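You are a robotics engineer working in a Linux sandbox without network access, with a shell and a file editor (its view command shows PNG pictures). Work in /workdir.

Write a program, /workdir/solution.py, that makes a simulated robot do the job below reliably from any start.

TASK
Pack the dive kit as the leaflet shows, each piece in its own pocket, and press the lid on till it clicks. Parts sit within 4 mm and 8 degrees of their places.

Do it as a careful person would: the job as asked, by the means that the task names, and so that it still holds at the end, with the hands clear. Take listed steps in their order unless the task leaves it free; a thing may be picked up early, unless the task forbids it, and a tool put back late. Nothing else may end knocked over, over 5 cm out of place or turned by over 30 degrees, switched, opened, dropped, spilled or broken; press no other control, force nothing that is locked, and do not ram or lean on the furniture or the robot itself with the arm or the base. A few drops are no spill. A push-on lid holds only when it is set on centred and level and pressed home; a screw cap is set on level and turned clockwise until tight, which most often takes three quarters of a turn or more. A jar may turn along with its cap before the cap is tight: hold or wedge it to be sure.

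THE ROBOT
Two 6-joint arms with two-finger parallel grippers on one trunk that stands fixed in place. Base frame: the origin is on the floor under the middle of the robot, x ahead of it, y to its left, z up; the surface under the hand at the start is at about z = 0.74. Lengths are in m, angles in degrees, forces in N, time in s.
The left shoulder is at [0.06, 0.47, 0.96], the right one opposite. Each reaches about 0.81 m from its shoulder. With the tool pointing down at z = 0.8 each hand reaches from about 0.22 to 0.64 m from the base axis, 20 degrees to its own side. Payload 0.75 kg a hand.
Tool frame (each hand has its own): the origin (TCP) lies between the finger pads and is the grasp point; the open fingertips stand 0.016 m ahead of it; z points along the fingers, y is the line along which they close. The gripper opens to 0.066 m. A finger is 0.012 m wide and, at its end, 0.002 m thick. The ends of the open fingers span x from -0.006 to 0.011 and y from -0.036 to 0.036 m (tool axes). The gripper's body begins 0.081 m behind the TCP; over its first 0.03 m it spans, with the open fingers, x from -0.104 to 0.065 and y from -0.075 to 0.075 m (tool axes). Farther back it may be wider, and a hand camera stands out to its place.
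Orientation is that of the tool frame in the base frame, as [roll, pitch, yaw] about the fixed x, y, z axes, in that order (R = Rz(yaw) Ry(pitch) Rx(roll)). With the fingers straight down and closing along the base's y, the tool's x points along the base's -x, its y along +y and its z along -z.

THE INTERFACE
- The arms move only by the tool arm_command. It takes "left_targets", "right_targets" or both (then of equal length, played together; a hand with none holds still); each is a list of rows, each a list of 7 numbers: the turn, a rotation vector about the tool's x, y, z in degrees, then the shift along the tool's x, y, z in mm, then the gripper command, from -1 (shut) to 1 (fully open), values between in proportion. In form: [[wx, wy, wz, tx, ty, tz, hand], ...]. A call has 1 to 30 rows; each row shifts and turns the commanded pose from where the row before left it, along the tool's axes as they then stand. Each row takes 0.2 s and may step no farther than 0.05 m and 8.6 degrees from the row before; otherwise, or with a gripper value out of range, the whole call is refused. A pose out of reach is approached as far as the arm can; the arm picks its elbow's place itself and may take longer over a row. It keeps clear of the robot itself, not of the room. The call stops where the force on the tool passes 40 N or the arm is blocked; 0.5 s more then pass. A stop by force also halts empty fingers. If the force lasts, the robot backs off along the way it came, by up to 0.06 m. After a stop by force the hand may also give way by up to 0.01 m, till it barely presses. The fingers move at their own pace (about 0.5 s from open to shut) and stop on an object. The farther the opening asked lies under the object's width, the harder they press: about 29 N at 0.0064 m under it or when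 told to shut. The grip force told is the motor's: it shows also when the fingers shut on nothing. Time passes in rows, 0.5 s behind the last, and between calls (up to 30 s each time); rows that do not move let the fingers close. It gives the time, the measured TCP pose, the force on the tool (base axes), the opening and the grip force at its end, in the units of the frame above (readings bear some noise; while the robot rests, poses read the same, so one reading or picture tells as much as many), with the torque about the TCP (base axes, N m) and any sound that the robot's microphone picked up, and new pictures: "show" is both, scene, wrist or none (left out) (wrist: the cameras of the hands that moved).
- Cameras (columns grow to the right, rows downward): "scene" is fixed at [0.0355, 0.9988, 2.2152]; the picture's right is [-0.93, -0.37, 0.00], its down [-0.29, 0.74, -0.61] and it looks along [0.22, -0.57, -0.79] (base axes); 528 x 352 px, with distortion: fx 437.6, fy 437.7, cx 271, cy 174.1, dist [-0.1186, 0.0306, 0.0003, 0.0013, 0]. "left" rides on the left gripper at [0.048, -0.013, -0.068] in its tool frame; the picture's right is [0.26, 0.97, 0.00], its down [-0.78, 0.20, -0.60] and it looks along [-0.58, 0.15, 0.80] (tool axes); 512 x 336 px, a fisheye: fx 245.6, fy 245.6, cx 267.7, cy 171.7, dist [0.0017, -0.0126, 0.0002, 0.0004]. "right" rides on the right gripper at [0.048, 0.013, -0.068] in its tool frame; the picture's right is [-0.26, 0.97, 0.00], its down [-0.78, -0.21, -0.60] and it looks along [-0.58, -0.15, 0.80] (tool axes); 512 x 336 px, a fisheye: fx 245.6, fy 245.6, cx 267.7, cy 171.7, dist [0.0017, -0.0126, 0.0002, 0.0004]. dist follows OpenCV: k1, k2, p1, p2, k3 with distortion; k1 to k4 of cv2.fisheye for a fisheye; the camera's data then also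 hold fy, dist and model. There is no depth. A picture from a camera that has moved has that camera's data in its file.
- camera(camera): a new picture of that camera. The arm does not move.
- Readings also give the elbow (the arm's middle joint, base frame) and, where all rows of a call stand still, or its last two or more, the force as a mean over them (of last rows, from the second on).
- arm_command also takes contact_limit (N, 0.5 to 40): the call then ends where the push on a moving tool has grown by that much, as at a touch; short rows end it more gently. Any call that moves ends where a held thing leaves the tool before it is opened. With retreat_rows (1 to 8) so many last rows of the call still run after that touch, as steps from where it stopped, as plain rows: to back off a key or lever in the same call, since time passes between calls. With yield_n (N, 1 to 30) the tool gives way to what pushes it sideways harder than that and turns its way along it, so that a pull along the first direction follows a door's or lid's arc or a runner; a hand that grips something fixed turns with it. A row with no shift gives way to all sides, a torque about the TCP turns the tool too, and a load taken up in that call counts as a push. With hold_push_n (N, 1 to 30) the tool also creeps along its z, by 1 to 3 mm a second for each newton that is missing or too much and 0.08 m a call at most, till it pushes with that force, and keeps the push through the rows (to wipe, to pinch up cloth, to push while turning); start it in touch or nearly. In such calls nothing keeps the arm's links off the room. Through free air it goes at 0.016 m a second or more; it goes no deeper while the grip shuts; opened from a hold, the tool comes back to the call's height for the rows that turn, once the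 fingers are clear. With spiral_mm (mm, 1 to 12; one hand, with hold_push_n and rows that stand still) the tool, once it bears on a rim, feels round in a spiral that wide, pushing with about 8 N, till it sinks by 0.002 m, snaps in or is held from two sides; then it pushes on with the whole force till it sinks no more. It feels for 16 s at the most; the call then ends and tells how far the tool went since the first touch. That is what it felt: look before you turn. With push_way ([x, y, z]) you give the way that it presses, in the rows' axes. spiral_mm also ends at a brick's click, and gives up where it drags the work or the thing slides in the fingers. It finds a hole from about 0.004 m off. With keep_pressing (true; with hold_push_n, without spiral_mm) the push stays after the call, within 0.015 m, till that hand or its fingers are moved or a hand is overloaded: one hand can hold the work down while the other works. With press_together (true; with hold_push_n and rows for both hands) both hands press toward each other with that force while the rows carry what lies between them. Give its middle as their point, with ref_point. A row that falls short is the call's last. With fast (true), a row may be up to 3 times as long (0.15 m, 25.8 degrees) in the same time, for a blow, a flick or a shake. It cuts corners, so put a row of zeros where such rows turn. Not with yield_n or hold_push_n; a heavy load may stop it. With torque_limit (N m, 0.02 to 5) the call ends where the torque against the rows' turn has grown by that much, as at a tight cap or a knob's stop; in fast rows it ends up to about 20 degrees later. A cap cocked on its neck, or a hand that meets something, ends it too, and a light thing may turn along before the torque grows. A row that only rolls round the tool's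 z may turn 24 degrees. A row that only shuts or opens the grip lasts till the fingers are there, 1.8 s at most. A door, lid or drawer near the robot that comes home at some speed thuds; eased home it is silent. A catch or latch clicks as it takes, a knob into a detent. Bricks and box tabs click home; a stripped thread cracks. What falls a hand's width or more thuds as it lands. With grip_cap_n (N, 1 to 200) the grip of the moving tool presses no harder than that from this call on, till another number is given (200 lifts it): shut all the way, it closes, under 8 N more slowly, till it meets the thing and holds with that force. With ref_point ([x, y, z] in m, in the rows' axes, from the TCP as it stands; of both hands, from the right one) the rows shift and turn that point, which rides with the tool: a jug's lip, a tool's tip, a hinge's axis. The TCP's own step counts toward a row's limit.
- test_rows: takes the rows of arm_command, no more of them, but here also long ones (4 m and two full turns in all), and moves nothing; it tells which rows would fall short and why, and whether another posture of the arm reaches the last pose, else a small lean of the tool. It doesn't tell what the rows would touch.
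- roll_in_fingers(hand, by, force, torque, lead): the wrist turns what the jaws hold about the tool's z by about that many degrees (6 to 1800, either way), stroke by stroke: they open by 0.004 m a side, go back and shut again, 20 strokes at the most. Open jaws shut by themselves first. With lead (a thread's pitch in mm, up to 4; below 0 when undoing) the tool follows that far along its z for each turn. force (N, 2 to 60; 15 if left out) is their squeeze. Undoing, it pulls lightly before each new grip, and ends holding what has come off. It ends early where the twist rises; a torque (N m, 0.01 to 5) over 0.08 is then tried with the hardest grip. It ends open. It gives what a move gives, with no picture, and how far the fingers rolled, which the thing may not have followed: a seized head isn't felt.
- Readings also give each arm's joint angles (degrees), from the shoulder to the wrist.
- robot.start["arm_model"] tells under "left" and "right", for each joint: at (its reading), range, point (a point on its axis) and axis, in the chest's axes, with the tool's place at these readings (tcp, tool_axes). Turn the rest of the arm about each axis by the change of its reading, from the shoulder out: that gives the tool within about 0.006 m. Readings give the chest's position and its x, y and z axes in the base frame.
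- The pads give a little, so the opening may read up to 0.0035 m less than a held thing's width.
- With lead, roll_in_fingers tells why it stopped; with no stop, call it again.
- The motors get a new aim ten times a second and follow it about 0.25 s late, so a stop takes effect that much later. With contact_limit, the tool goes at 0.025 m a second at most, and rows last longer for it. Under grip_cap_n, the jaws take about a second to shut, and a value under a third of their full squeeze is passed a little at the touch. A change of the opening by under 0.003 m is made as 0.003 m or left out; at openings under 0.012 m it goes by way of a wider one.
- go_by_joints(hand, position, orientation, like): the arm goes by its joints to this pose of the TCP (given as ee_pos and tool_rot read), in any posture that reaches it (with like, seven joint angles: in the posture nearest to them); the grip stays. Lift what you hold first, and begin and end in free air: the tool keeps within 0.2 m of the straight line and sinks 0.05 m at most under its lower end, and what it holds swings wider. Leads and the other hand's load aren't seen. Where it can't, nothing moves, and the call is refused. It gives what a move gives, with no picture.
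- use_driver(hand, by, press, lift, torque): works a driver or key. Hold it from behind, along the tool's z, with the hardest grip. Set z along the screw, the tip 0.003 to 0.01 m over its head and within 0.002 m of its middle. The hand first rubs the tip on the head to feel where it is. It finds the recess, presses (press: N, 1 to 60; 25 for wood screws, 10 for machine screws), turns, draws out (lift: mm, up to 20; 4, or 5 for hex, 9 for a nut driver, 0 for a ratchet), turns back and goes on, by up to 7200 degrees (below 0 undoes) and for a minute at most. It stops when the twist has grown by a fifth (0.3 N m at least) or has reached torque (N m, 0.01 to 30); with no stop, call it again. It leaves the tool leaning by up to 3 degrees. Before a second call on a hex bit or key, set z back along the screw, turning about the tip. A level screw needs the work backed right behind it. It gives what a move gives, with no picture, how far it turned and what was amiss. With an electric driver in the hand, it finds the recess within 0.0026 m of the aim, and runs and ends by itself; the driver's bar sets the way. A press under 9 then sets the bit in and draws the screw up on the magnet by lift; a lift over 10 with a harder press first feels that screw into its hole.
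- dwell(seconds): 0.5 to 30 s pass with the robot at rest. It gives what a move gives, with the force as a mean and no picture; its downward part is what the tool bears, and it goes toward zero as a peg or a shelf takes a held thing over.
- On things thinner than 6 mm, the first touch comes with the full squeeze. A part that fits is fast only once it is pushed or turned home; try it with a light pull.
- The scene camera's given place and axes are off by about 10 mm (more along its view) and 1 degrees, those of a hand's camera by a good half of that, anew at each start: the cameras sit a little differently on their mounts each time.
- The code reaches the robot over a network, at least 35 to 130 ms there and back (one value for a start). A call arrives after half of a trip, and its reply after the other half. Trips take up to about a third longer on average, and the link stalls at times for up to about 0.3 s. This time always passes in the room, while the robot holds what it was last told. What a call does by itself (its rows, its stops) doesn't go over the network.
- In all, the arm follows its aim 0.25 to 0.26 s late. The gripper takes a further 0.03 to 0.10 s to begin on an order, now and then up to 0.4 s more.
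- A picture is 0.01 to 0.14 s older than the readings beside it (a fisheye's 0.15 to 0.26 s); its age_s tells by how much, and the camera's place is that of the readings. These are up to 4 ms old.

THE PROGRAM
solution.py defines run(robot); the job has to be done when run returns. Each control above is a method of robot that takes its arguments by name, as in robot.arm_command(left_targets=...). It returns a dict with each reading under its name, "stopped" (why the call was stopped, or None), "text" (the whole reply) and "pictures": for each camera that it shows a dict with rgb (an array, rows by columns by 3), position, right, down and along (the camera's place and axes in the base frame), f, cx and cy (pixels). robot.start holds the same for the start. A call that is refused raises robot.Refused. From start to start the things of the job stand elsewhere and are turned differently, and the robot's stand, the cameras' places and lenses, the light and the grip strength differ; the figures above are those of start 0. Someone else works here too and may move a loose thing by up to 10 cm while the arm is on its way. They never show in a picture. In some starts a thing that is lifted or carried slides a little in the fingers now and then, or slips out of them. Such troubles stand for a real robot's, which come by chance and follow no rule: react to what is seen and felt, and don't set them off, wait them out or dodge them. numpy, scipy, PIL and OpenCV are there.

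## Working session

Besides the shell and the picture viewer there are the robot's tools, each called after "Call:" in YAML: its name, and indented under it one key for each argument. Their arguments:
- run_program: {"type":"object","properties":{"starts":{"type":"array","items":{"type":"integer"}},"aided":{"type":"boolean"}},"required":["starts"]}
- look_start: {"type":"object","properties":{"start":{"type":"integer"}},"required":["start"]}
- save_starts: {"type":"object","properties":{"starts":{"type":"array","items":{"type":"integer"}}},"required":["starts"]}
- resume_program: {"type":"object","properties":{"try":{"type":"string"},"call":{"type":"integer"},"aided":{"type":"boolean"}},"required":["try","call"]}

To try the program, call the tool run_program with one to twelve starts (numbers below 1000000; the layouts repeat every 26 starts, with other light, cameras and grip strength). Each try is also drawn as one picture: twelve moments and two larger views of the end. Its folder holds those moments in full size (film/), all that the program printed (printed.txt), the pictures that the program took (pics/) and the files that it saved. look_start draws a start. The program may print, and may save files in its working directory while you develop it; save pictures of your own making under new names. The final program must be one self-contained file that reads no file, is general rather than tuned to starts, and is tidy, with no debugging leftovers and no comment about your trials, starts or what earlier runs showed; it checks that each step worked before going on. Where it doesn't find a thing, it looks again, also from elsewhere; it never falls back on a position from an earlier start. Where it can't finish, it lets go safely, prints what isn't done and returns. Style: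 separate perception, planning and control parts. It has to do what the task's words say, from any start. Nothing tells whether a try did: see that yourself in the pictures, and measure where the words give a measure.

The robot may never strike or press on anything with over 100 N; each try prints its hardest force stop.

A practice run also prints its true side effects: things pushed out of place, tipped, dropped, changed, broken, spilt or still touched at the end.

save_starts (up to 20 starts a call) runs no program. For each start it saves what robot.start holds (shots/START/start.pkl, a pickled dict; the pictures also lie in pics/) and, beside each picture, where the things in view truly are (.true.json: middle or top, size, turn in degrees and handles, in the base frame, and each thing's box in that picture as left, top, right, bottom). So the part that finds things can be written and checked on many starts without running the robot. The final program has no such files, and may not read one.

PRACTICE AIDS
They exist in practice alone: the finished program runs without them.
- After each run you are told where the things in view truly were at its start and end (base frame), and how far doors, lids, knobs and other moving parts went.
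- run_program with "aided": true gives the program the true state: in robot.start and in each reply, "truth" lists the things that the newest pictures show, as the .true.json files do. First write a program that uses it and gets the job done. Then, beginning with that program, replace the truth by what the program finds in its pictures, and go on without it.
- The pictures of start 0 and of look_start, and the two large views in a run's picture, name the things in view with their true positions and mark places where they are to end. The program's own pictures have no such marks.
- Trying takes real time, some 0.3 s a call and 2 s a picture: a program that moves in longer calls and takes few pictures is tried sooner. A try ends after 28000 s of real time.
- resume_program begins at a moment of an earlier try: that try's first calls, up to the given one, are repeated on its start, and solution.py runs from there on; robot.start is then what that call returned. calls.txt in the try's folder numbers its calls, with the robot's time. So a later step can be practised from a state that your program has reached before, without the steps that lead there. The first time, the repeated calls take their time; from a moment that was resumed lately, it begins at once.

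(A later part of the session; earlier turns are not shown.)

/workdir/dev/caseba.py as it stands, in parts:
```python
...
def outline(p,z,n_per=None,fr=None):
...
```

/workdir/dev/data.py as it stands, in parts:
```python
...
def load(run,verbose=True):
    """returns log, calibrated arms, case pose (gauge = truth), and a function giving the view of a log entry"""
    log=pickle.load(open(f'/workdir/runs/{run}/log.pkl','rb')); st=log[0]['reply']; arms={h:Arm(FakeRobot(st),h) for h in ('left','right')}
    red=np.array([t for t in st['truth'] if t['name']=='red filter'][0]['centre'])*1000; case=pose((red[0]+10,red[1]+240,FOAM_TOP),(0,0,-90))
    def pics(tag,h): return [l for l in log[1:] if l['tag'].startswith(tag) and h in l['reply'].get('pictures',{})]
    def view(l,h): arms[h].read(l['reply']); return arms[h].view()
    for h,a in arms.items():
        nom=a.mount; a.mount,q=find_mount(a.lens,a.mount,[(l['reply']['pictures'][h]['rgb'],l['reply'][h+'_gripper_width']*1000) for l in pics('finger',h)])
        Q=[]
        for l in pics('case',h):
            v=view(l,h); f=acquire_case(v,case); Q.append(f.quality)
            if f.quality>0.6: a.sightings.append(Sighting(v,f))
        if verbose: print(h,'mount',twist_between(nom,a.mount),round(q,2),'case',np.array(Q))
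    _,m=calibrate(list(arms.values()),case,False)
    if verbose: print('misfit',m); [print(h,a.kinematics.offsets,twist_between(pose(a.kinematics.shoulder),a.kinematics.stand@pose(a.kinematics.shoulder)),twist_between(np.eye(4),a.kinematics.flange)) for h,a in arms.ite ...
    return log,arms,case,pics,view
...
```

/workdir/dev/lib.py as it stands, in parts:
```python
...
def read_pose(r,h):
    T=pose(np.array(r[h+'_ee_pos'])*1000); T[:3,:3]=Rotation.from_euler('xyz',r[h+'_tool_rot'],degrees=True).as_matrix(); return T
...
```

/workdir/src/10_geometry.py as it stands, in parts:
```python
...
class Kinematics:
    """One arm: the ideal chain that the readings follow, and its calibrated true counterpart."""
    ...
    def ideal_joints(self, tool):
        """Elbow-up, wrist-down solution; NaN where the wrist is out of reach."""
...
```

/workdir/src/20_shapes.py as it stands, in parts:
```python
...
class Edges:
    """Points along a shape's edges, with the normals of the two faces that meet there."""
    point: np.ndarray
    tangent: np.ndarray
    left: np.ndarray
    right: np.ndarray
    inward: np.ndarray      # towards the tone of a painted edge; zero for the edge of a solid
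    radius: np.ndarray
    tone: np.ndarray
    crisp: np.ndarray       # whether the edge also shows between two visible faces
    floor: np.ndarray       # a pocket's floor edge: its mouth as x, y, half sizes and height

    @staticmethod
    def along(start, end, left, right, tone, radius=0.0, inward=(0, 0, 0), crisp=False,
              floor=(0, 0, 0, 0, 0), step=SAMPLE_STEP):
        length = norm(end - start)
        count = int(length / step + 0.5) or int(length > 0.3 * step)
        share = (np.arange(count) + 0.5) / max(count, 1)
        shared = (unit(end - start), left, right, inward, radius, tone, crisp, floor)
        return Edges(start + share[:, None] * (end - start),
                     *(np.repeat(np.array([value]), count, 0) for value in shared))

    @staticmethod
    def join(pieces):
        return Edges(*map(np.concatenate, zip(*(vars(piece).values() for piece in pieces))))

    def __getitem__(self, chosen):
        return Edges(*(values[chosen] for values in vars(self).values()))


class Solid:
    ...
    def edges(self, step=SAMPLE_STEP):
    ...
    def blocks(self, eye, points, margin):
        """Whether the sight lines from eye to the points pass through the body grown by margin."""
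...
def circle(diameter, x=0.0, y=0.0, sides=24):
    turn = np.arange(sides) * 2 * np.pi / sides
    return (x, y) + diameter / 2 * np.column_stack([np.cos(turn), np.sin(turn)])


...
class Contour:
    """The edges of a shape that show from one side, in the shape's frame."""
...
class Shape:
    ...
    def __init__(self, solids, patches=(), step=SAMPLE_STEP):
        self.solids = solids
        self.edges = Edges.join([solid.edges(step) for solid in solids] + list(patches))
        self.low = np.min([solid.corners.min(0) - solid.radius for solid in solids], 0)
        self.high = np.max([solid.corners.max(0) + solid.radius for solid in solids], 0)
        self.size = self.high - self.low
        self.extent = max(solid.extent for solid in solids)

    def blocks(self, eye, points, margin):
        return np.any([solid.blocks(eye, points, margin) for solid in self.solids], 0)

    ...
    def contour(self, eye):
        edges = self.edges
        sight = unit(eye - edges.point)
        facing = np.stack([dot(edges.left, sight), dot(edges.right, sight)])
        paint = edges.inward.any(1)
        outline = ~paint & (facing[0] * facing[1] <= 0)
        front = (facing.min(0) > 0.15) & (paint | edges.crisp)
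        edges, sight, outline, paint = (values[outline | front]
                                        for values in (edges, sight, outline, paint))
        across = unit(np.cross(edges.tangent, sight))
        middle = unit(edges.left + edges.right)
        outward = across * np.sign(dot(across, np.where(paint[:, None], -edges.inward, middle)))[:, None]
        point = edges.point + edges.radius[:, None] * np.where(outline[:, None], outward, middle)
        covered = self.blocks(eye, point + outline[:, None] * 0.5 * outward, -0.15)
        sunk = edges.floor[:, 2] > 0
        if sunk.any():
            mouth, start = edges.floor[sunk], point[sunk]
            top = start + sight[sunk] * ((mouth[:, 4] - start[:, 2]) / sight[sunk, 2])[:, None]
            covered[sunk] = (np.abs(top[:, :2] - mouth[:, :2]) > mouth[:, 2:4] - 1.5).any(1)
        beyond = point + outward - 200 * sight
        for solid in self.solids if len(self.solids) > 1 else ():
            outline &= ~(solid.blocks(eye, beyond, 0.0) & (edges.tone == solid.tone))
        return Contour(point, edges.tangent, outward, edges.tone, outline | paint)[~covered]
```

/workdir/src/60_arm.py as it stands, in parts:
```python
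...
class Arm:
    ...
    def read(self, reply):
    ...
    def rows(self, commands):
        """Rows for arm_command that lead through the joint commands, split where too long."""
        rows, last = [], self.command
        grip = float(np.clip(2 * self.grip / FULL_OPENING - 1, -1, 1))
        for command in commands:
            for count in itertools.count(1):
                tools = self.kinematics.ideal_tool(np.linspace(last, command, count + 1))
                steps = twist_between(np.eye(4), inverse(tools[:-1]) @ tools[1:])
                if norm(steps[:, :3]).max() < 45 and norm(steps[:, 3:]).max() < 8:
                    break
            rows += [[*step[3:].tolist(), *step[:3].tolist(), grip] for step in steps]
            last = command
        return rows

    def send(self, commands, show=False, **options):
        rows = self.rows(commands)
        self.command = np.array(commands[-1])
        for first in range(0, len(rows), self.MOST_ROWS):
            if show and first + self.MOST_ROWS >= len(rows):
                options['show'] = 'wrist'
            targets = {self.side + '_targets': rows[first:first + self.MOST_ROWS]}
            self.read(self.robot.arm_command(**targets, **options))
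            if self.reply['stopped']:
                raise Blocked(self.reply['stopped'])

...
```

View /workdir/start0/pics/000_scene.png

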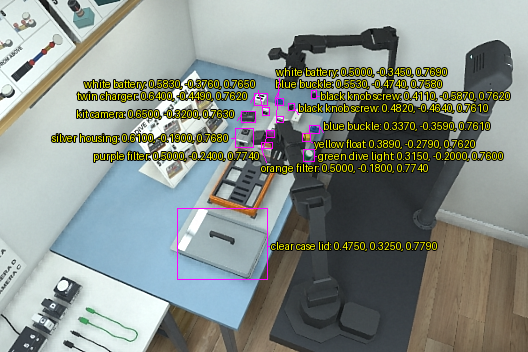

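View /workdir/view/a.png

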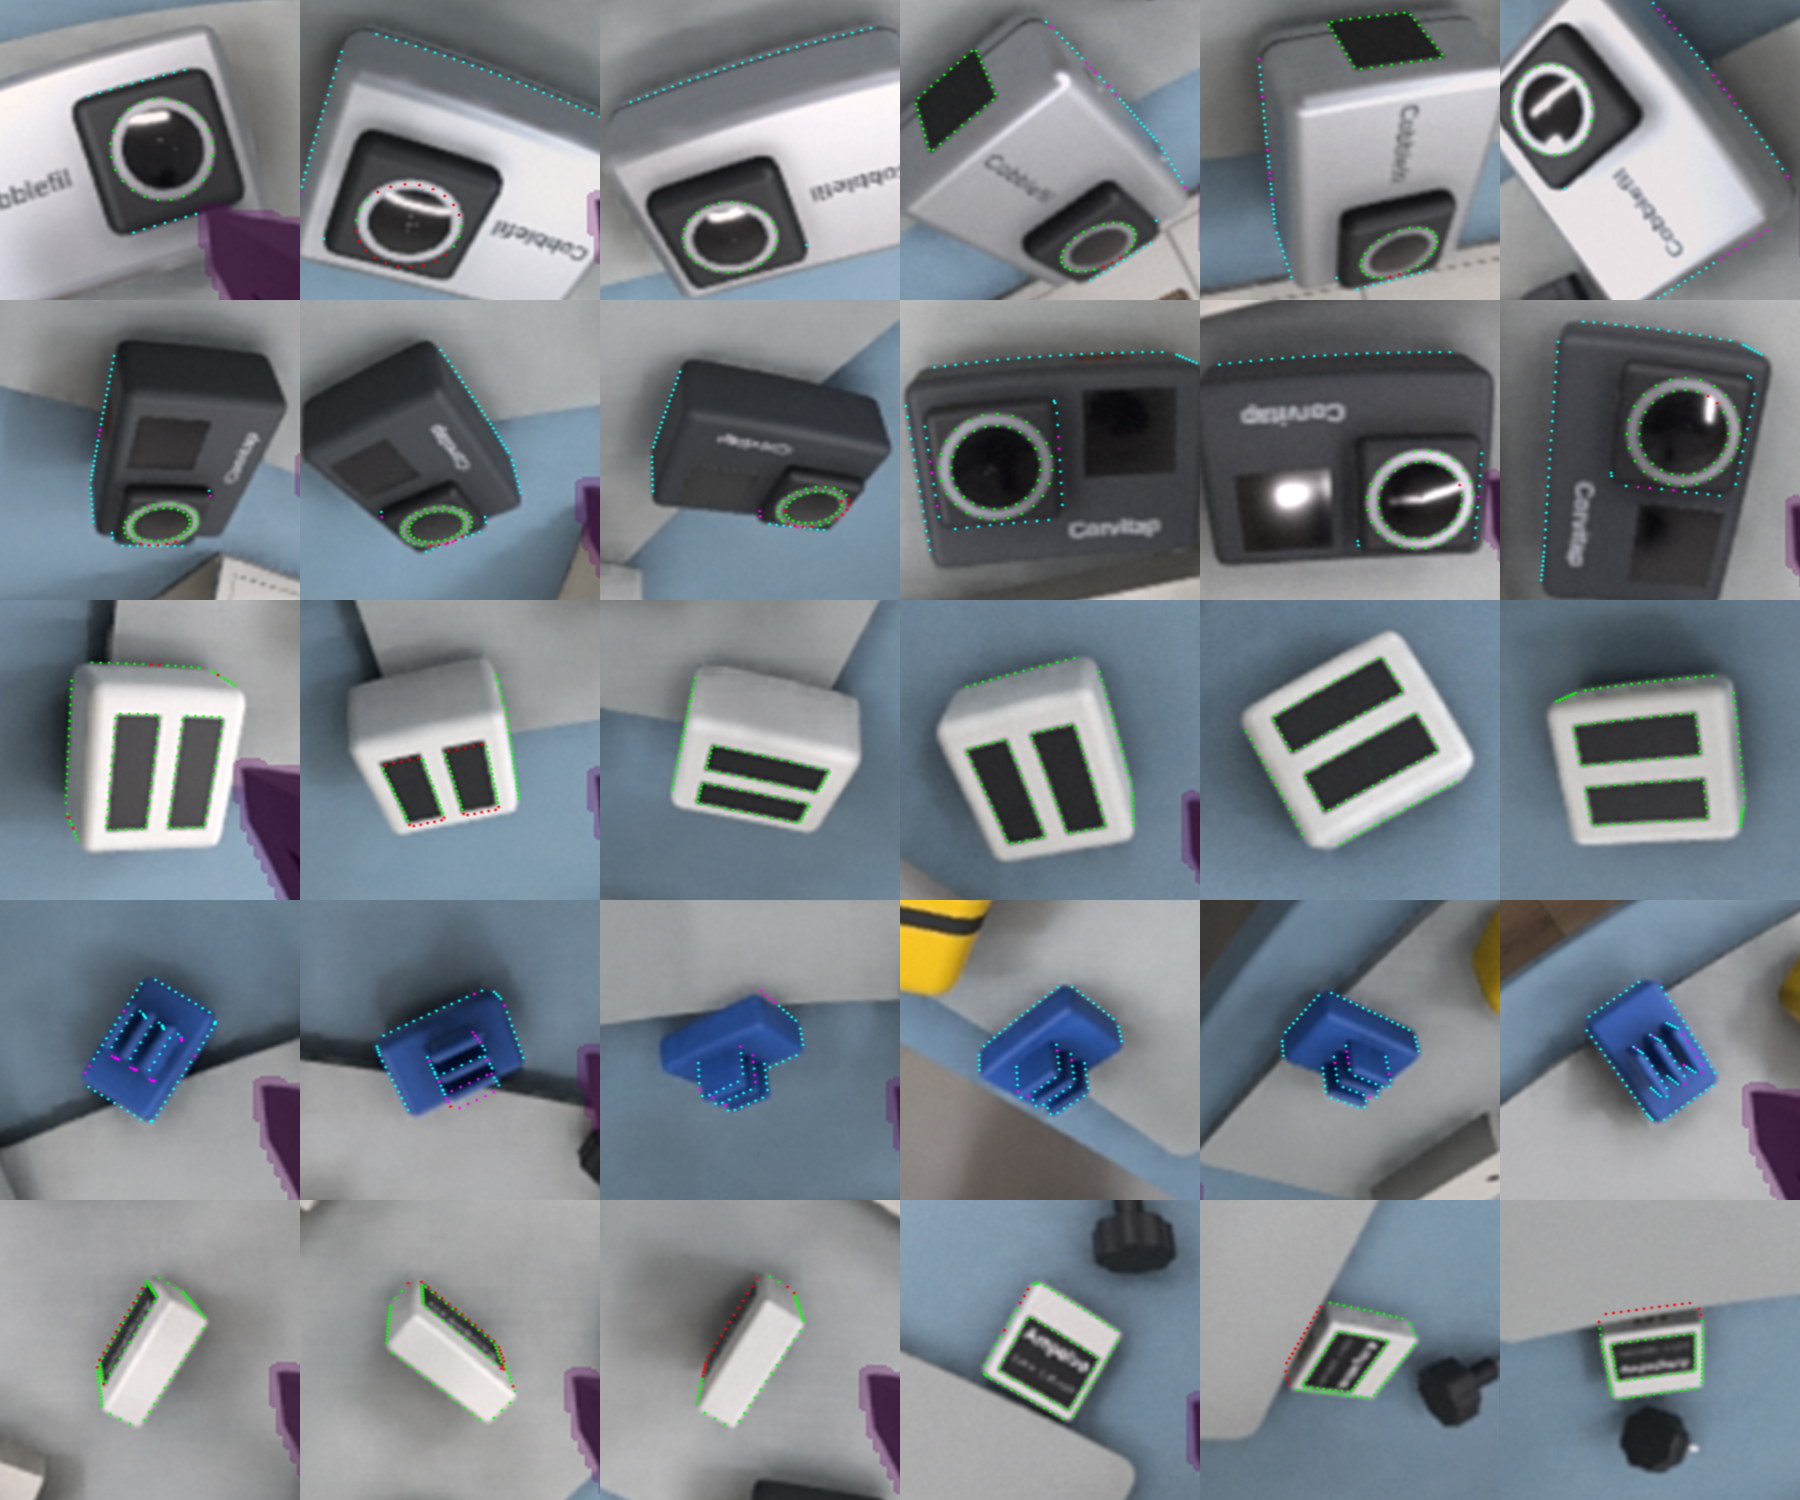

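```bash
cd /workdir && rm -f dev/C.pkl dev/C2.pkl && python - <<'EOF'
import re
p='src/20_shapes.py'; s=open(p).read()
s=s.replace("""    floor: np.ndarray       # a pocket's floor edge: its mouth as x, y, half sizes and height
""","""    floor: np.ndarray       # a pocket's floor edge: its mouth as x, y, half sizes and height
    owner: np.ndarray       # index of the edge's solid in its shape; -1 for a painted edge
""")
s=s.replace("radius, tone, crisp, floor)\n","radius, tone, crisp, floor, -1)\n")
s=s.replace("""        self.edges = Edges.join([solid.edges(step) for solid in solids] + list(patches))
""","""        pieces = [solid.edges(step) for solid in solids]
        for index, piece in enumerate(pieces):
            piece.owner[:] = index
        self.edges = Edges.join(pieces + list(patches))
""")
old=s[s.index("        covered = self.blocks(eye, point + outline"):s.index("        return Contour(point, edges.tangent")]
new='''        covered = np.zeros(len(point), bool)
        for index, solid in enumerate(self.solids):
            foreign = edges.owner != index
            covered |= foreign & solid.blocks(eye, point + outline[:, None] * 0.5 * outward, -0.15)
            alike = foreign & outline & (edges.tone == solid.tone)
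            if alike.any():
                outline &= ~(alike & solid.blocks(eye, point + outward - 200 * sight, 0.0))
        sunk = edges.floor[:, 2] > 0
        if sunk.any():
            mouth, start = edges.floor[sunk], point[sunk]
            top = start + sight[sunk] * ((mouth[:, 4] - start[:, 2]) / sight[sunk, 2])[:, None]
            covered[sunk] = (np.abs(top[:, :2] - mouth[:, :2]) > mouth[:, 2:4] - 1.5).any(1)
'''
s=s.replace(old,new); open(p,'w').write(s)
EOF
(python dev/shapefit.py housing camera charger buckle battery > /tmp/a.txt 2>&1 &  python dev/shapefit.py float light screw filter lid > /tmp/b.txt 2>&1; wait); cat /tmp/a.txt /tmp/b.txt
```

```text
housing L=80.6 W=58.5 zt=10.5 r=5.9 bx=15.2 by=-0.1 bw=33.6 br=4.6 top=19.6 ring=23.4 lw=21.8 lz0=-16.1 lz1=5.3
   q 0.74 dpos [ 0.53 -0.09  0.33] tilt 0.7/0 dyaw 0.1
   q 0.77 dpos [-0.01  0.05  0.68] tilt 1.0/0 dyaw -0.2
   q 0.76 dpos [ 0.08 -0.39  0.94] tilt 1.0/0 dyaw 0.4
camera L=65.6 W=45.6 zt=9.6 r=3.4 bx=15.0 by=-4.1 bw=26.7 br=2.3 top=15.9 ring=23.4 inner=18.4
   q 0.81 dpos [ 0.84 -0.18  1.03] tilt 0.8/0 dyaw -0.4
   q 0.95 dpos [-0.07  0.24  0.85] tilt 0.2/0 dyaw 0.0
   q 0.87 dpos [ 0.21 -0.89  0.61] tilt 7.0/7 dyaw -0.3
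charger L=50.2 W=44.0 top=13.9 r=4.1 sl=33.6 sw=11.6 sx=0.0 sy=9.0
   q 0.87 dpos [ 1.5  -0.28  1.32] tilt 0.1/0 dyaw 0.4
   q 0.99 dpos [ 0.68 -0.12 -0.38] tilt 0.5/0 dyaw -0.3
   q 0.95 dpos [ 0.38 -1.32  0.77] tilt 11.5/11 dyaw 0.2
buckle L=39.6 W=25.5 zt=-0.4 r=1.9 pl=15.2 pw=2.9 px=-0.0 py=6.4 top=12.4
   q 0.89 dpos [ 1.01 -0.72  0.73] tilt 14.1/15 dyaw -0.4
   q 0.89 dpos [ 0.77 -0.4   0.41] tilt 0.3/0 dyaw -0.7
   q 0.85 dpos [-0.57  0.36 -0.08] tilt 0.6/0 dyaw -0.2
   q 0.87 dpos [ 0.17 -0.18  0.19] tilt 0.5/0 dyaw -0.1
   q 0.92 dpos [ 0.91 -0.61  0.88] tilt 0.9/0 dyaw -0.2
   q 0.78 dpos [ 0.26 -0.2   0.47] tilt 0.3/0 dyaw 0.1
battery L=31.8 W=10.9 top=16.7 r=1.2 ll=26.6 z0=-13.6 z1=5.8
   q 0.67 dpos [ 1.09 -0.26 -0.05] tilt 0.4/0 dyaw 0.3
   q 0.84 dpos [ 0.32 -0.09  0.62] tilt 89.5/90 dyaw -0.3
   q 0.79 dpos [ 0.22 -0.64  0.63] tilt 90.1/90 dyaw 100.2
   q 0.72 dpos [ 0.21 -0.53  0.65] tilt 0.6/0 dyaw -0.3
   q 0.73 dpos [ 0.36 -0.4   0.57] tilt 0.3/0 dyaw 0.4
float L=109.5 W=27.4 top=14.0 r=6.7 bx=30.0 bw=4.5 bz=14.1
   q 0.82 dpos [ 0.12 -0.6   0.19] tilt 0.1/0 dyaw 0.3
   q 0.86 dpos [-0.03  0.15  0.23] tilt 0.3/0 dyaw 0.2
   q 0.85 dpos [0.28 0.18 0.37] tilt 1.1/0 dyaw 0.0
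light D=39.5 top=12.1 r=-0.6 d=32.4 dz=13.9
   q 0.74 dpos [-0.22 -0.36  1.75] tilt 19.7/20 dyaw 20.8
   q 0.74 dpos [-0.05  0.23  1.28] tilt 0.8/0 dyaw -13.9
   q 0.94 dpos [ 0.71 -0.73  2.01] tilt 0.1/0 dyaw -5.9
screw D=25.2 zk=9.9 r=2.4 dc=9.5 zc=-5.9 ds=4.5 z0=-21.6
   q 0.86 dpos [ 1.25 -0.54  1.03] tilt 179.5/180 dyaw -18.8
   q 0.86 dpos [ 0.84 -0.52  0.34] tilt 89.6/90 dyaw -1.8
   q 0.87 dpos [-0.1   0.6  -0.04] tilt 72.4/72 dyaw -54.8
   q 0.86 dpos [-0.15  0.12 -0.33] tilt 89.6/90 dyaw -1.0
   q 0.93 dpos [ 0.62 -1.39  0.32] tilt 89.8/90 dyaw 0.3
   q 0.87 dpos [-0.01 -0.27 -0.12] tilt 89.8/90 dyaw 0.5
filter L=51.4 W=9.7 r=2.2 top=22.0
   q 0.92 dpos [ 0.46 -0.03  0.18] tilt 0.7/0 dyaw 0.1
   q 0.87 dpos [0.2  0.28 0.25] tilt 0.2/0 dyaw -0.3
   q 0.94 dpos [ 0.09 -0.46  0.24] tilt 0.2/0 dyaw -0.1
lid L=95.3 W=15.6 z0=20.0 r=2.3 px=42.0 pl=11.6 pw=15.7 zs=4.3 GL=289.3 GW=198.7 gl=277.0 gw=185.9 gz=-26.5 gr=11.6
   q 0.72 dpos [ 0.07 -0.1   0.11] tilt 0.0/0 dyaw -0.1
   q 0.73 dpos [-0.09 -0.15 -0.  ] tilt 0.1/0 dyaw 0.1
```

View /workdir/view/b.png

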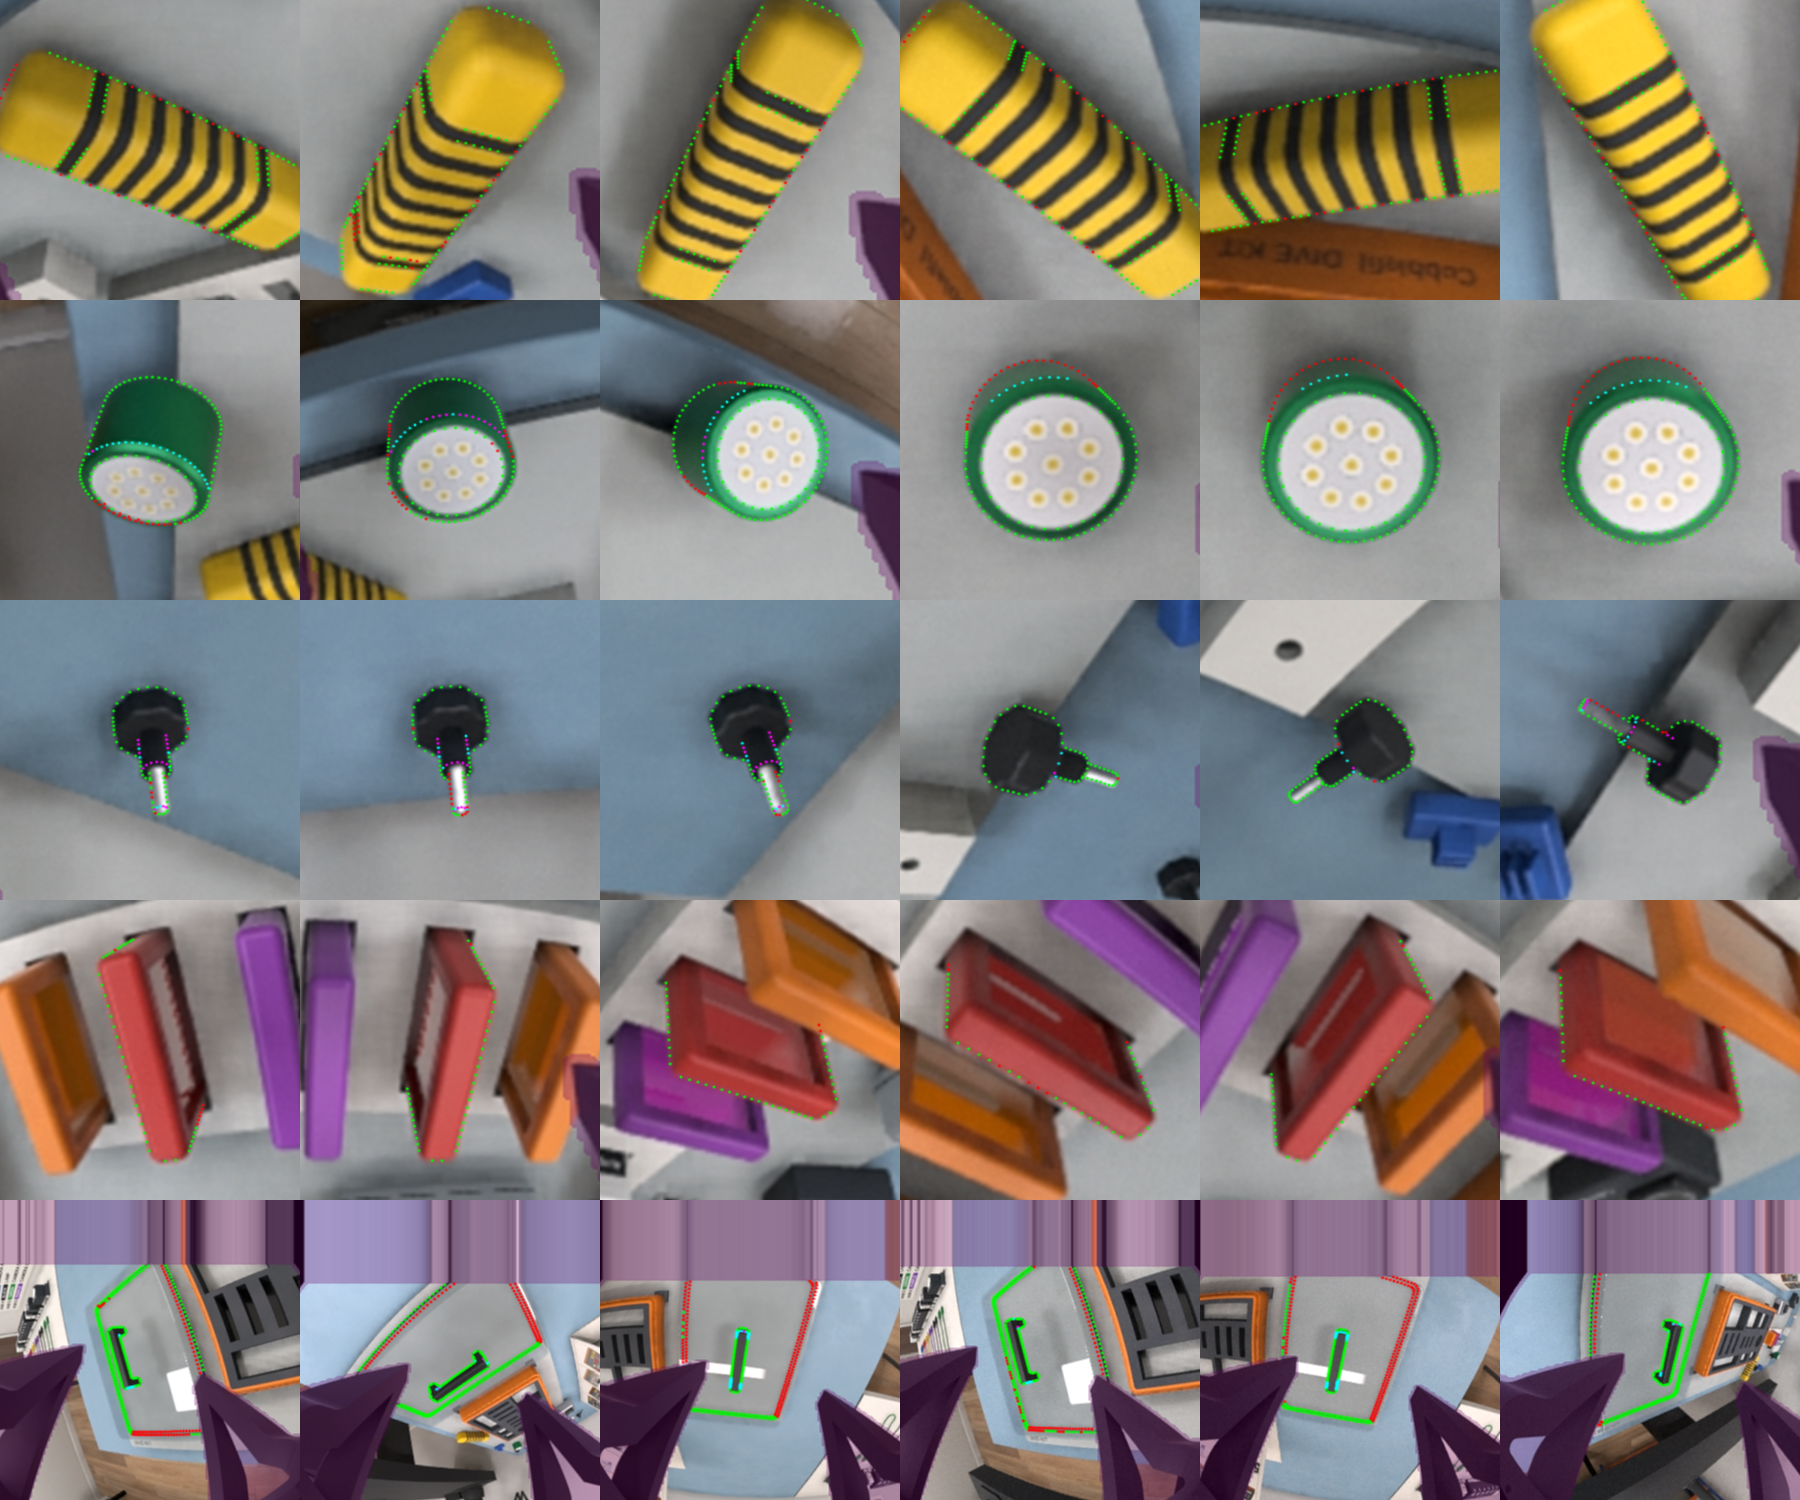

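```bash
cd /workdir && cat > dev/t6.py <<'EOF'
import sys; sys.path.insert(0,'dev')
from data import *
rows=[]
for run in ('010_start0','010_start9','010_start13'):
    log=pickle.load(open(f'runs/{run}/log.pkl','rb'))
    for h in ('left','right'):
        K=Kinematics(h); prev=None
        for l in log[1:]:
            if l['name']!='arm_command' or h+'_targets' not in l['kw']: continue
            q=K.ideal_joints(read_pose(l['reply'],h)); c=l['cmd'][h]
            if prev is not None and l['tag']=='steps' and len(l['kw'][h+'_targets'])<=3: rows.append((run,h,q,c,prev[0],prev[1],l['reply']['clock']-prev[2]))
            prev=(q,c,l['reply']['clock'])
    del log
pickle.dump(rows,open('dev/steps.pkl','wb'))
print(len(rows), np.mean([r[6] for r in rows]))
W,H=600,380; im=np.full((2*H,3*W,3),255,np.uint8); cols={}
for j in range(6):
    ox,oy=(j%3)*W+W//2,(j//3)*H+H//2; sx=60; sy=60 if j==1 else 250
    cv2.line(im,(ox-W//2,oy),(ox+W//2,oy),(200,200,200)); cv2.line(im,(ox,oy-H//2),(ox,oy+H//2),(200,200,200)); cv2.putText(im,'j%d  x: cmd-qprev (60px/deg)  y: q-cmd (%dpx/deg)'%(j,sy),(ox-W//2+5,oy-H//2+15),0,0.45,(0,0,0))
    for run,h,q,c,q0,c0,dt in rows:
        col=cols.setdefault((run,h),[(255,0,0),(0,160,0),(0,0,255),(200,200,0),(200,0,200),(0,150,255)][len(cols)%6])
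        cv2.circle(im,(int(ox+np.clip((c-q0)[j]*sx,-290,290)),int(oy-np.clip((q-c)[j]*sy,-185,185))),2,col,-1)
cv2.imwrite('view/a.png',im)
EOF
python dev/t6.py
```

```text
360 1.013333333333333
```

View /workdir/view/a.png

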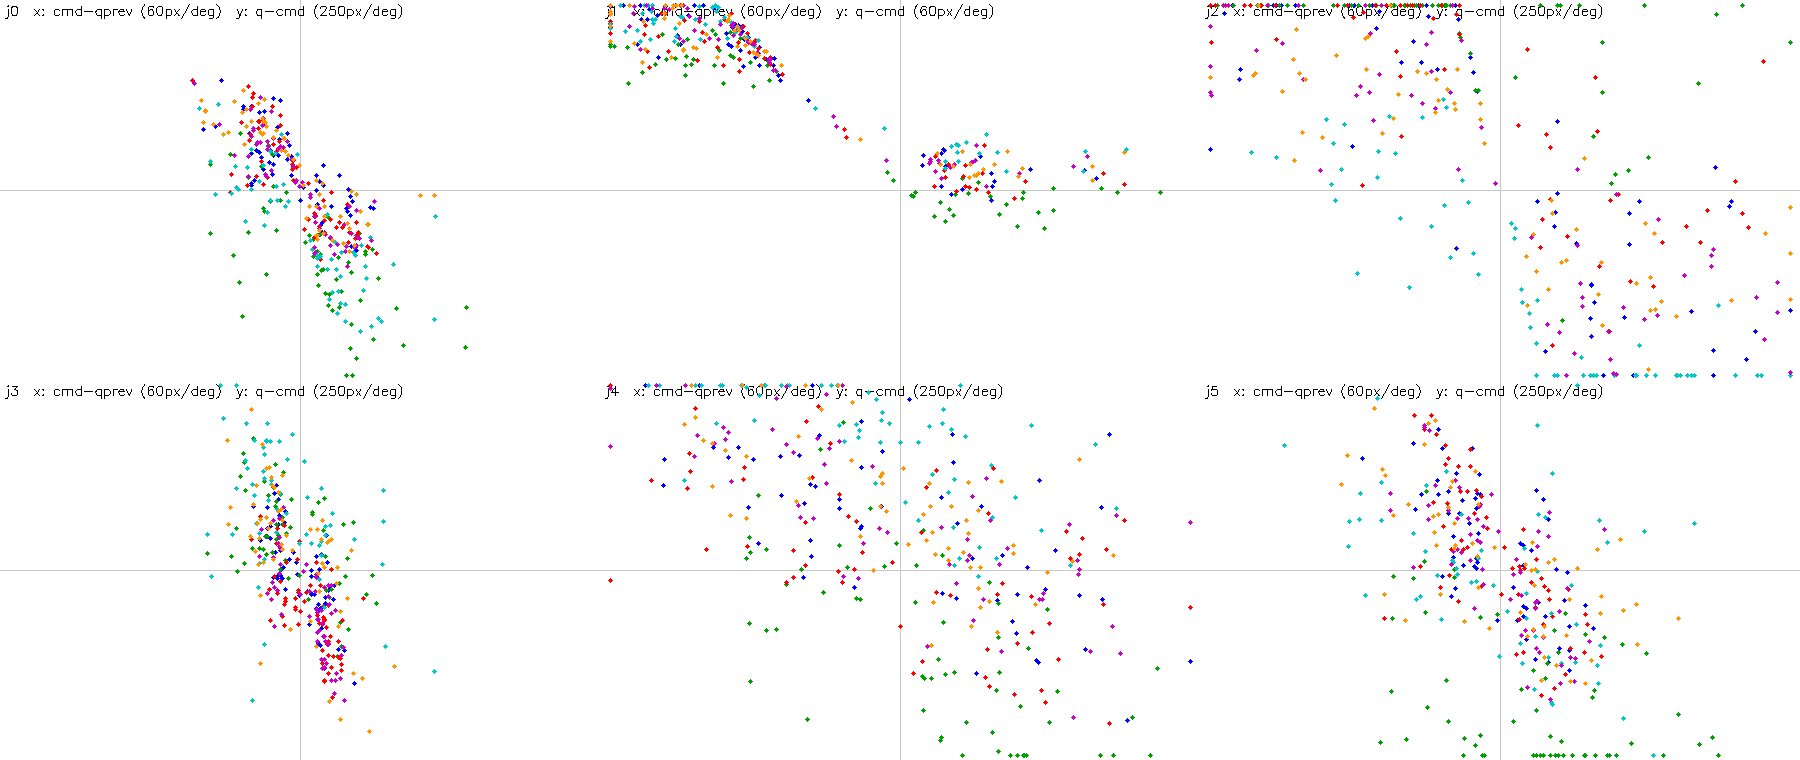

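```bash
cd /workdir && cat > dev/t7.py <<'EOF'
import sys; sys.path.insert(0,'dev')
from data import *
rows=pickle.load(open('dev/steps.pkl','rb'))
for g in range(0,360,20):
    R=rows[g:g+20]; E=np.array([r[2]-r[3] for r in R]); D=np.array([r[2]-r[4] for r in R]); out=''
    for j in range(6):
        m=np.abs(D[:,j])>0.06; A=np.c_[np.ones(m.sum()),-np.sign(D[m,j])]; x=np.linalg.lstsq(A,E[m,j],rcond=None)[0]; out+=' | %5.2f %4.2f s%.2f'%(*x,np.std(E[m,j]-A@x))
    print(R[0][0][4:],R[0][1][0],R[0][2].round(0).astype(int),out)
for r in rows[20:40]: print(r[3]-r[5],r[2]-r[4],r[2]-r[3])
EOF
python dev/t7.py
```

```text
start0 l [  51   40   63   10   67 -111]  |  0.05 0.11 s0.11 |  1.61 1.18 s0.32 |  0.20 0.55 s0.29 | -0.01 0.07 s0.15 |  0.19 0.16 s0.24 |  0.03 0.10 s0.22
start0 l [ 44  42  61   0  64 -97]  |  0.06 0.14 s0.08 |  1.82 1.01 s0.64 |  0.11 0.56 s0.50 |  0.03 0.14 s0.10 |  0.42 0.26 s0.37 | -0.04 0.16 s0.13
start0 l [ 13  24  93  13  73 148]  |  0.07 0.15 s0.11 |  1.36 0.99 s0.49 |  0.35 0.49 s0.26 | -0.04 0.09 s0.09 |  0.02 0.22 s0.16 |  0.14 0.18 s0.15
start0 r [56 33 77 -3 56 38]  | -0.07 0.21 s0.11 |  0.88 1.18 s0.25 |  1.29 0.31 s0.34 |  0.04 0.08 s0.16 | -0.33 0.16 s0.27 | -0.23 0.13 s0.18
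start0 r [ 31  43  69  31  57 -44]  | -0.27 0.16 s0.14 |  1.18 1.31 s0.12 |  0.97 0.54 s0.27 |  0.07 0.10 s0.17 |  0.00 0.23 s0.23 | -0.74 0.08 s0.20
start0 r [ 28  15 106 -17  56 -24]  | -0.37 0.11 s0.14 |  1.02 1.10 s0.21 |  0.53 0.48 s0.27 |  0.20 0.06 s0.14 | -0.44 0.32 s0.18 | -0.69 0.05 s0.25
start9 l [ 51  41  62  10  67 -92]  |  0.02 0.16 s0.09 |  1.64 1.07 s0.52 |  0.42 0.46 s0.37 | -0.13 0.08 s0.12 |  0.11 0.11 s0.25 |  0.01 0.17 s0.21
start9 l [ 44  42  62   0  63 -97]  |  0.05 0.17 s0.10 |  1.85 0.92 s0.82 |  0.37 0.50 s0.41 | -0.11 0.07 s0.17 |  0.21 0.22 s0.25 |  0.04 0.16 s0.20
start9 l [ 13  25  92  13  73 148]  | -0.00 0.18 s0.15 |  1.19 1.03 s0.25 |  0.54 0.54 s0.28 | -0.17 0.08 s0.08 | -0.15 0.21 s0.22 |  0.09 0.24 s0.20
start9 r [56 34 76 -3 57 37]  | -0.26 0.21 s0.06 |  2.14 0.95 s0.42 | -0.57 0.43 s0.32 |  0.21 0.16 s0.10 |  0.59 0.21 s0.22 | -0.11 0.19 s0.13
start9 r [ 43  31  91   2  29 142]  | -0.12 0.15 s0.06 |  1.74 1.19 s0.12 | -0.29 0.43 s0.16 |  0.04 -0.05 s0.24 |  0.54 0.14 s0.21 |  0.24 -0.03 s0.24
start9 r [ 28  16 105 -17  57 -23]  | -0.04 0.20 s0.15 |  1.59 1.04 s0.14 | -0.51 0.42 s0.30 |  0.41 0.14 s0.18 |  0.55 0.18 s0.22 | -0.17 0.19 s0.26
start13 l [ 51  40  61  10  67 -92]  |  0.00 0.18 s0.06 |  1.65 1.22 s0.24 |  0.10 0.44 s0.18 | -0.11 0.16 s0.13 |  0.26 0.22 s0.21 |  0.01 0.18 s0.17
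start13 l [ 43  42  61   0  63 -97]  | -0.02 0.18 s0.06 |  1.75 1.11 s0.40 |  0.02 0.44 s0.24 | -0.04 0.11 s0.11 |  0.24 0.25 s0.22 | -0.11 0.19 s0.13
start13 l [ 13  25  92  13  73 148]  |  0.10 0.19 s0.10 |  1.47 1.13 s0.15 | -0.03 0.52 s0.19 | -0.19 0.05 s0.13 |  0.13 0.30 s0.22 |  0.18 0.14 s0.17
start13 r [56 34 75 -4 57 38]  |  0.06 0.21 s0.06 |  1.90 0.81 s0.68 |  0.07 0.40 s0.19 |  0.17 0.11 s0.16 |  0.35 0.21 s0.22 | -0.01 0.22 s0.17
start13 r [ 31  43  68  31  58 -43]  |  0.08 0.18 s0.05 |  1.88 1.07 s0.43 |  0.09 0.33 s0.17 | -0.18 0.16 s0.19 |  0.20 0.08 s0.18 |  0.19 0.22 s0.14
start13 r [ 29  16 104 -17  57 -43]  |  0.13 0.14 s0.08 |  1.30 1.05 s0.10 |  0.04 0.37 s0.13 |  0.19 0.10 s0.11 |  0.31 0.28 s0.16 | -0.09 0.12 s0.17
[ 0.69 -5.04  2.12  0.04  1.62  0.45] [ 0.28 -2.4   0.99 -0.02  1.62  0.41] [-0.    3.06 -0.51  0.03  0.25  0.02]
[-0.81  6.34 -5.59  0.38  0.95 -0.95] [-0.79  3.47 -4.22  0.41  0.98 -0.99] [ 0.02  0.2   0.85  0.06  0.29 -0.03]
[-0.42 -5.24  2.38 -0.28  1.16 -0.45] [-0.34 -2.49  1.16 -0.12  1.41 -0.41] [ 0.1   2.94 -0.38  0.22  0.54  0.02]
[ 1.27 -0.47  1.2  -0.28 -1.14  1.44] [ 1.1  -0.23  1.13 -0.37 -1.22  1.29] [-0.07  3.19 -0.45  0.13  0.46 -0.14]
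[-0.75  3.92  1.27  0.54 -2.89 -0.92] [-0.53  1.4   0.6   0.28 -1.98 -0.73] [ 0.15  0.67 -1.12 -0.13  1.36  0.05]
[-0.7  -3.5  -2.31  0.18  3.32 -0.73] [-0.62 -1.15 -0.5   0.15  1.86 -0.75] [ 0.23  3.01  0.69 -0.17 -0.1   0.03]
[ 0.24  4.35 -0.94 -0.33 -1.51  0.47] [-0.03  1.89 -1.13 -0.13 -1.07  0.29] [-0.04  0.55  0.51  0.04  0.33 -0.15]
[ 0.83 -2.07 -3.26 -0.28  3.43  0.78] [ 0.82  0.11 -2.81 -0.35  2.78  0.94] [-0.05  2.73  0.97 -0.02 -0.32  0.  ]
[-0.19 -2.88  9.15  0.4  -6.07 -0.4 ] [-0.   -2.47  7.7   0.32 -5.   -0.12] [ 0.13  3.14 -0.48 -0.11  0.76  0.29]
[ 0.51  3.83 -5.99 -0.49  4.25  0.73] [ 0.21  1.31 -5.34 -0.05  4.04  0.17] [-0.17  0.62  0.16  0.34  0.54 -0.28]
[ 0.13 -2.18  3.72 -0.02 -3.64  0.12] [ 0.24 -0.08  2.39 -0.18 -3.03  0.25] [-0.06  2.72 -1.17  0.18  1.15 -0.15]
[-0.43  0.02 -0.54  0.37  0.51 -0.54] [-0.12  0.05  0.58  0.09 -0.23 -0.14] [ 0.25  2.74 -0.05 -0.1   0.41  0.25]
[-0.38  0.41 -4.37  0.1   3.77 -0.38] [-0.35  0.04 -3.84  0.1   3.6  -0.35] [ 0.28  2.38  0.48 -0.09  0.25  0.28]
[-0.09 -0.24 -0.25 -0.2   0.41 -0.09] [-0.22  0.02 -0.96 -0.04  0.84 -0.22] [ 0.14  2.63 -0.23  0.07  0.68  0.15]
[-0.45 -0.47  4.02  0.42 -3.26 -0.53] [-0.27 -0.08  3.69  0.12 -3.61 -0.45] [ 0.31  3.03 -0.57 -0.23  0.34  0.23]
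[ 1.16  0.68 -5.02 -0.66  4.14  1.38] [ 0.75 -0.07 -3.02 -0.12  3.2   0.83] [-0.1   2.28  1.43  0.3  -0.6  -0.32]
[ 0.27  0.06  4.98 -0.06 -4.84  0.26] [ 0.25 -0.04  2.91 -0.08 -3.48  0.23] [-0.13  2.18 -0.64  0.28  0.76 -0.36]
[-0.94 -2.14  0.88  0.57  1.66 -1.1 ] [-0.67 -1.24  1.14  0.26  1.33 -0.81] [ 0.15  3.08 -0.38 -0.03  0.43 -0.07]
[ 0.93  1.09 -1.12 -0.57 -0.91  1.09] [ 0.7  -0.16  0.13 -0.29 -0.8   0.76] [-0.09  1.83  0.87  0.25  0.54 -0.4 ]
[-1.02  3.37 -2.9   0.6   2.17 -1.17] [-0.6   1.61 -2.6   0.19  1.51 -0.63] [ 0.33  0.07  1.17 -0.15 -0.12  0.13]
```

```bash
cd /workdir && cat dev/e2.py dev/e5.py dev/t2.py | head -120; ls runs/005_start0 runs/008_start0
```

```text
def jmove(e,h,q,show=None,hold=0,step=0.035):
    p0,R0=e.cmd[h]; q0=ik(h,p0,R0); p1,R1=fk(h,q)
    n=int(max(1,np.ceil(np.linalg.norm(p1-p0)/step),np.ceil(np.abs(q-q0).max()/5)))
    while True:
        rows=[]; pp,RR=p0,R0
        for k in range(1,n+1):
            p,R=fk(h,q0+(q-q0)*k/n)
            rows.append([*logv(RR.T@R),*(RR.T@(p-pp)*1000),e.grip[h]]); pp,RR=p,R
        a=np.array(rows)
        if np.linalg.norm(a[:,:3],axis=1).max()<8.4 and np.linalg.norm(a[:,3:6],axis=1).max()<48: break
        n+=1
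    rows+=[[0,0,0,0,0,0,e.grip[h]]]*hold
    rows=[[float(x) for x in r] for r in rows]
    e.cmd[h]=(p1,R1)
    while rows:
        part,rows=rows[:30],rows[30:]
        a={h+'_targets':part}
        if show and not rows: a['show']=show
        r=e.call('arm_command',**a)
    if r['stopped']: print('STOP',r['stopped'])
    return r
def ok(q): return q is not None and (q>LO+3).all() and (q<HI-3).all() and q[2]>24 and abs(q[3])<70 and q[4]>15
def run(robot):
    e = Exp(robot); rng=np.random.default_rng(int(robot.start['left_ee_pos'][1]*1e4)%1000)
    case=np.array([t for t in robot.start['truth'] if t['name']=='red filter'][0]['centre'])+[0.01,0.24,0]
    try:
        for h in ('left','right'):
            other='right' if h=='left' else 'left'
            e.move(other,[0.35,0.40*(1 if other=='left' else -1),1.0],tool_R(0))
            sg=1 if h=='left' else -1
            e.move(h,[0.55,0.25*sg,1.0],tool_R(0,30))
            for g in (1,0.3,-0.4,-1,1):
                e.grip[h]=g; e.move(h,[0.55,0.25*sg,1.0],tool_R(0,30),hold=3,show='wrist',quiet=True)
            n=0
            while n<22:
                yaw=rng.uniform(-130,130)-40*sg; p=case+[rng.uniform(-.12,.06),rng.uniform(-.13,.13)+0.04*sg,0]; p[2]=rng.uniform(0.86,0.95)
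                R=tool_R(yaw,rng.uniform(-10,35),-45*sg+rng.uniform(-60,60))
                q=ik(h,p,R)
                if not ok(q): continue
                c=p+R@[0.048,0,-0.068]; d=R@[-0.58,0.15*sg,0.8]; v=case-c
                if d@v/np.linalg.norm(v)<0.8: continue
                n+=1
                e.grip[h]=1 if n%3 else -1
                jmove(e,h,q,hold=2,show='wrist')
                for k in range(8):
                    dq=rng.normal(0,1,6)*[.6,.8,1.0,1,1,1.5]
                    jmove(e,h,q+dq)
                if n%5==0:
                    e.call('dwell',seconds=3); e.call('dwell',seconds=10)
            e.grip[h]=1
            e.move(h,e.cmd[h][0]*[1,1,0]+[0,0,0.97],e.cmd[h][1],quiet=True)
            jmove(e,h,ik(h,[0.35,0.40*sg,1.0],tool_R(0)))
    finally:
        e.save()
def run(robot):
    e = Exp(robot); h='right'; marks=[]
    try:
        e.move('left',[0.35,0.40,1.0],tool_R(0))
        P=np.array([0.5,-0.15,0.88]); R=tool_R(20,10)
        e.move(h,P,R); q=ik(h,P,R); e.call('dwell',seconds=20)
        tri=np.r_[np.linspace(0,1,11),np.linspace(1,-1,21),np.linspace(-1,0,11)]
        marks.append(('rad',len(e.log)))
        for d in tri: e.move(h,P+np.array([.81,.59,0])*d*0.003,R,quiet=True)
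        marks.append(('tan',len(e.log)))
        for d in tri: e.move(h,P+np.array([-.59,.81,0])*d*0.003,R,quiet=True)
        marks.append(('yaw',len(e.log)))
        for d in tri: e.move(h,P,R@Rz(d),quiet=True)
        marks.append(('pitch',len(e.log)))
        for d in tri: e.move(h,P,R@Ry(d),quiet=True)
        marks.append(('end',len(e.log)))
        for el in (50,40,32,26,22,18,15,13,20,30):
            qq=np.array([10,78-11.2-(el-11.2)/2+8,el,0,50,10.]); qq[1]=min(qq[1],68); r=jmove(e,h,qq); print(qq,np.round(np.delete(r[h+'_joint angles'],2)-qq,1),r[h+'_ee_pos'],r['stopped'], r['text'][-150:] if el==13 else '')
        e.grip[h]=-1
        P=np.array([0.37,-0.08,0.80]); R=tool_R(40,0)
        e.move(h,P+[0,0,0.08],R); e.move(h,P,R)
        for cl in (3,6):
            r=e.move(h,P-[0,0,0.06],R,contact_limit=cl,step=0.003); print(r['text'].split('left_ee')[0],r['text'][-300:])
            for k in range(8):
                r=e.call('arm_command',right_targets=[[0,0,0,0,0,3 if k in (2,3,4,5) else 0,-1]]); print(r['right_ee_pos'],r['right_contact_force'],r['right_joint angles'],r['stopped'])
            r=e.call('arm_command',right_targets=[[0,0,0,0,0,-20,-1]]*3); print('up60',r['right_ee_pos'],r['right_contact_force'],r['stopped'])
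            e.cmd[h]=e.meas(h)
    finally:
        pickle.dump(marks,open('marks.pkl','wb'))
        e.save()
import sys; sys.path.insert(0,'dev')
from kin import *; from plot import *
ps=[]
D={}
for s in (0,4,9):
    log=pickle.load(open(f'runs/005_start{s}/log.pkl','rb'))
    for h in ('left','right'):
        rows=[]; prev=None
        for l in log[1:]:
            r=l[2]; q=np.delete(r[h+'_joint angles'],2)
            if h+'_targets' in l[1] and prev is not None:
                qc=ik(h,*l[3][h]); tau=jac(h,q).T@np.r_[r[h+'_contact_force'],r[h+'_wrist_torque']]
                rows.append(np.r_[qc,q,prev,tau])
            if l[0]=='dwell' and s==0 and h=='left' and len(rows)<150: print(np.round(q-prev,1))
            prev=q
        D[s,h]=np.array(rows)
pickle.dump(D,open('dev/fric.pkl','wb'))
for j in range(6):
    ser=[]
    for k in [(0,'left'),(4,'right')]:
        a=D[k]; ser.append((np.clip(a[:,6+j]-a[:,12+j],-3,3),a[:,j]-a[:,6+j]))
    ps.append(panel(ser,f'j{j}: cmd-q vs dq'))
for j in range(6):
    ser=[]
    for k in [(0,'left'),(4,'right')]:
        a=D[k]; ser.append((a[:,j]-a[:,6+j],a[:,18+j]))
    ps.append(panel(ser,f'j{j}: tau vs cmd-q'))
grid(ps,3,'view/a.png')
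runs/005_start0:
calls.txt
film
film.png
log.pkl
pics
printed.txt
solution.py

runs/008_start0:
calls.txt
film
film.png
log.pkl
marks.pkl
pics
printed.txt
solution.py
```

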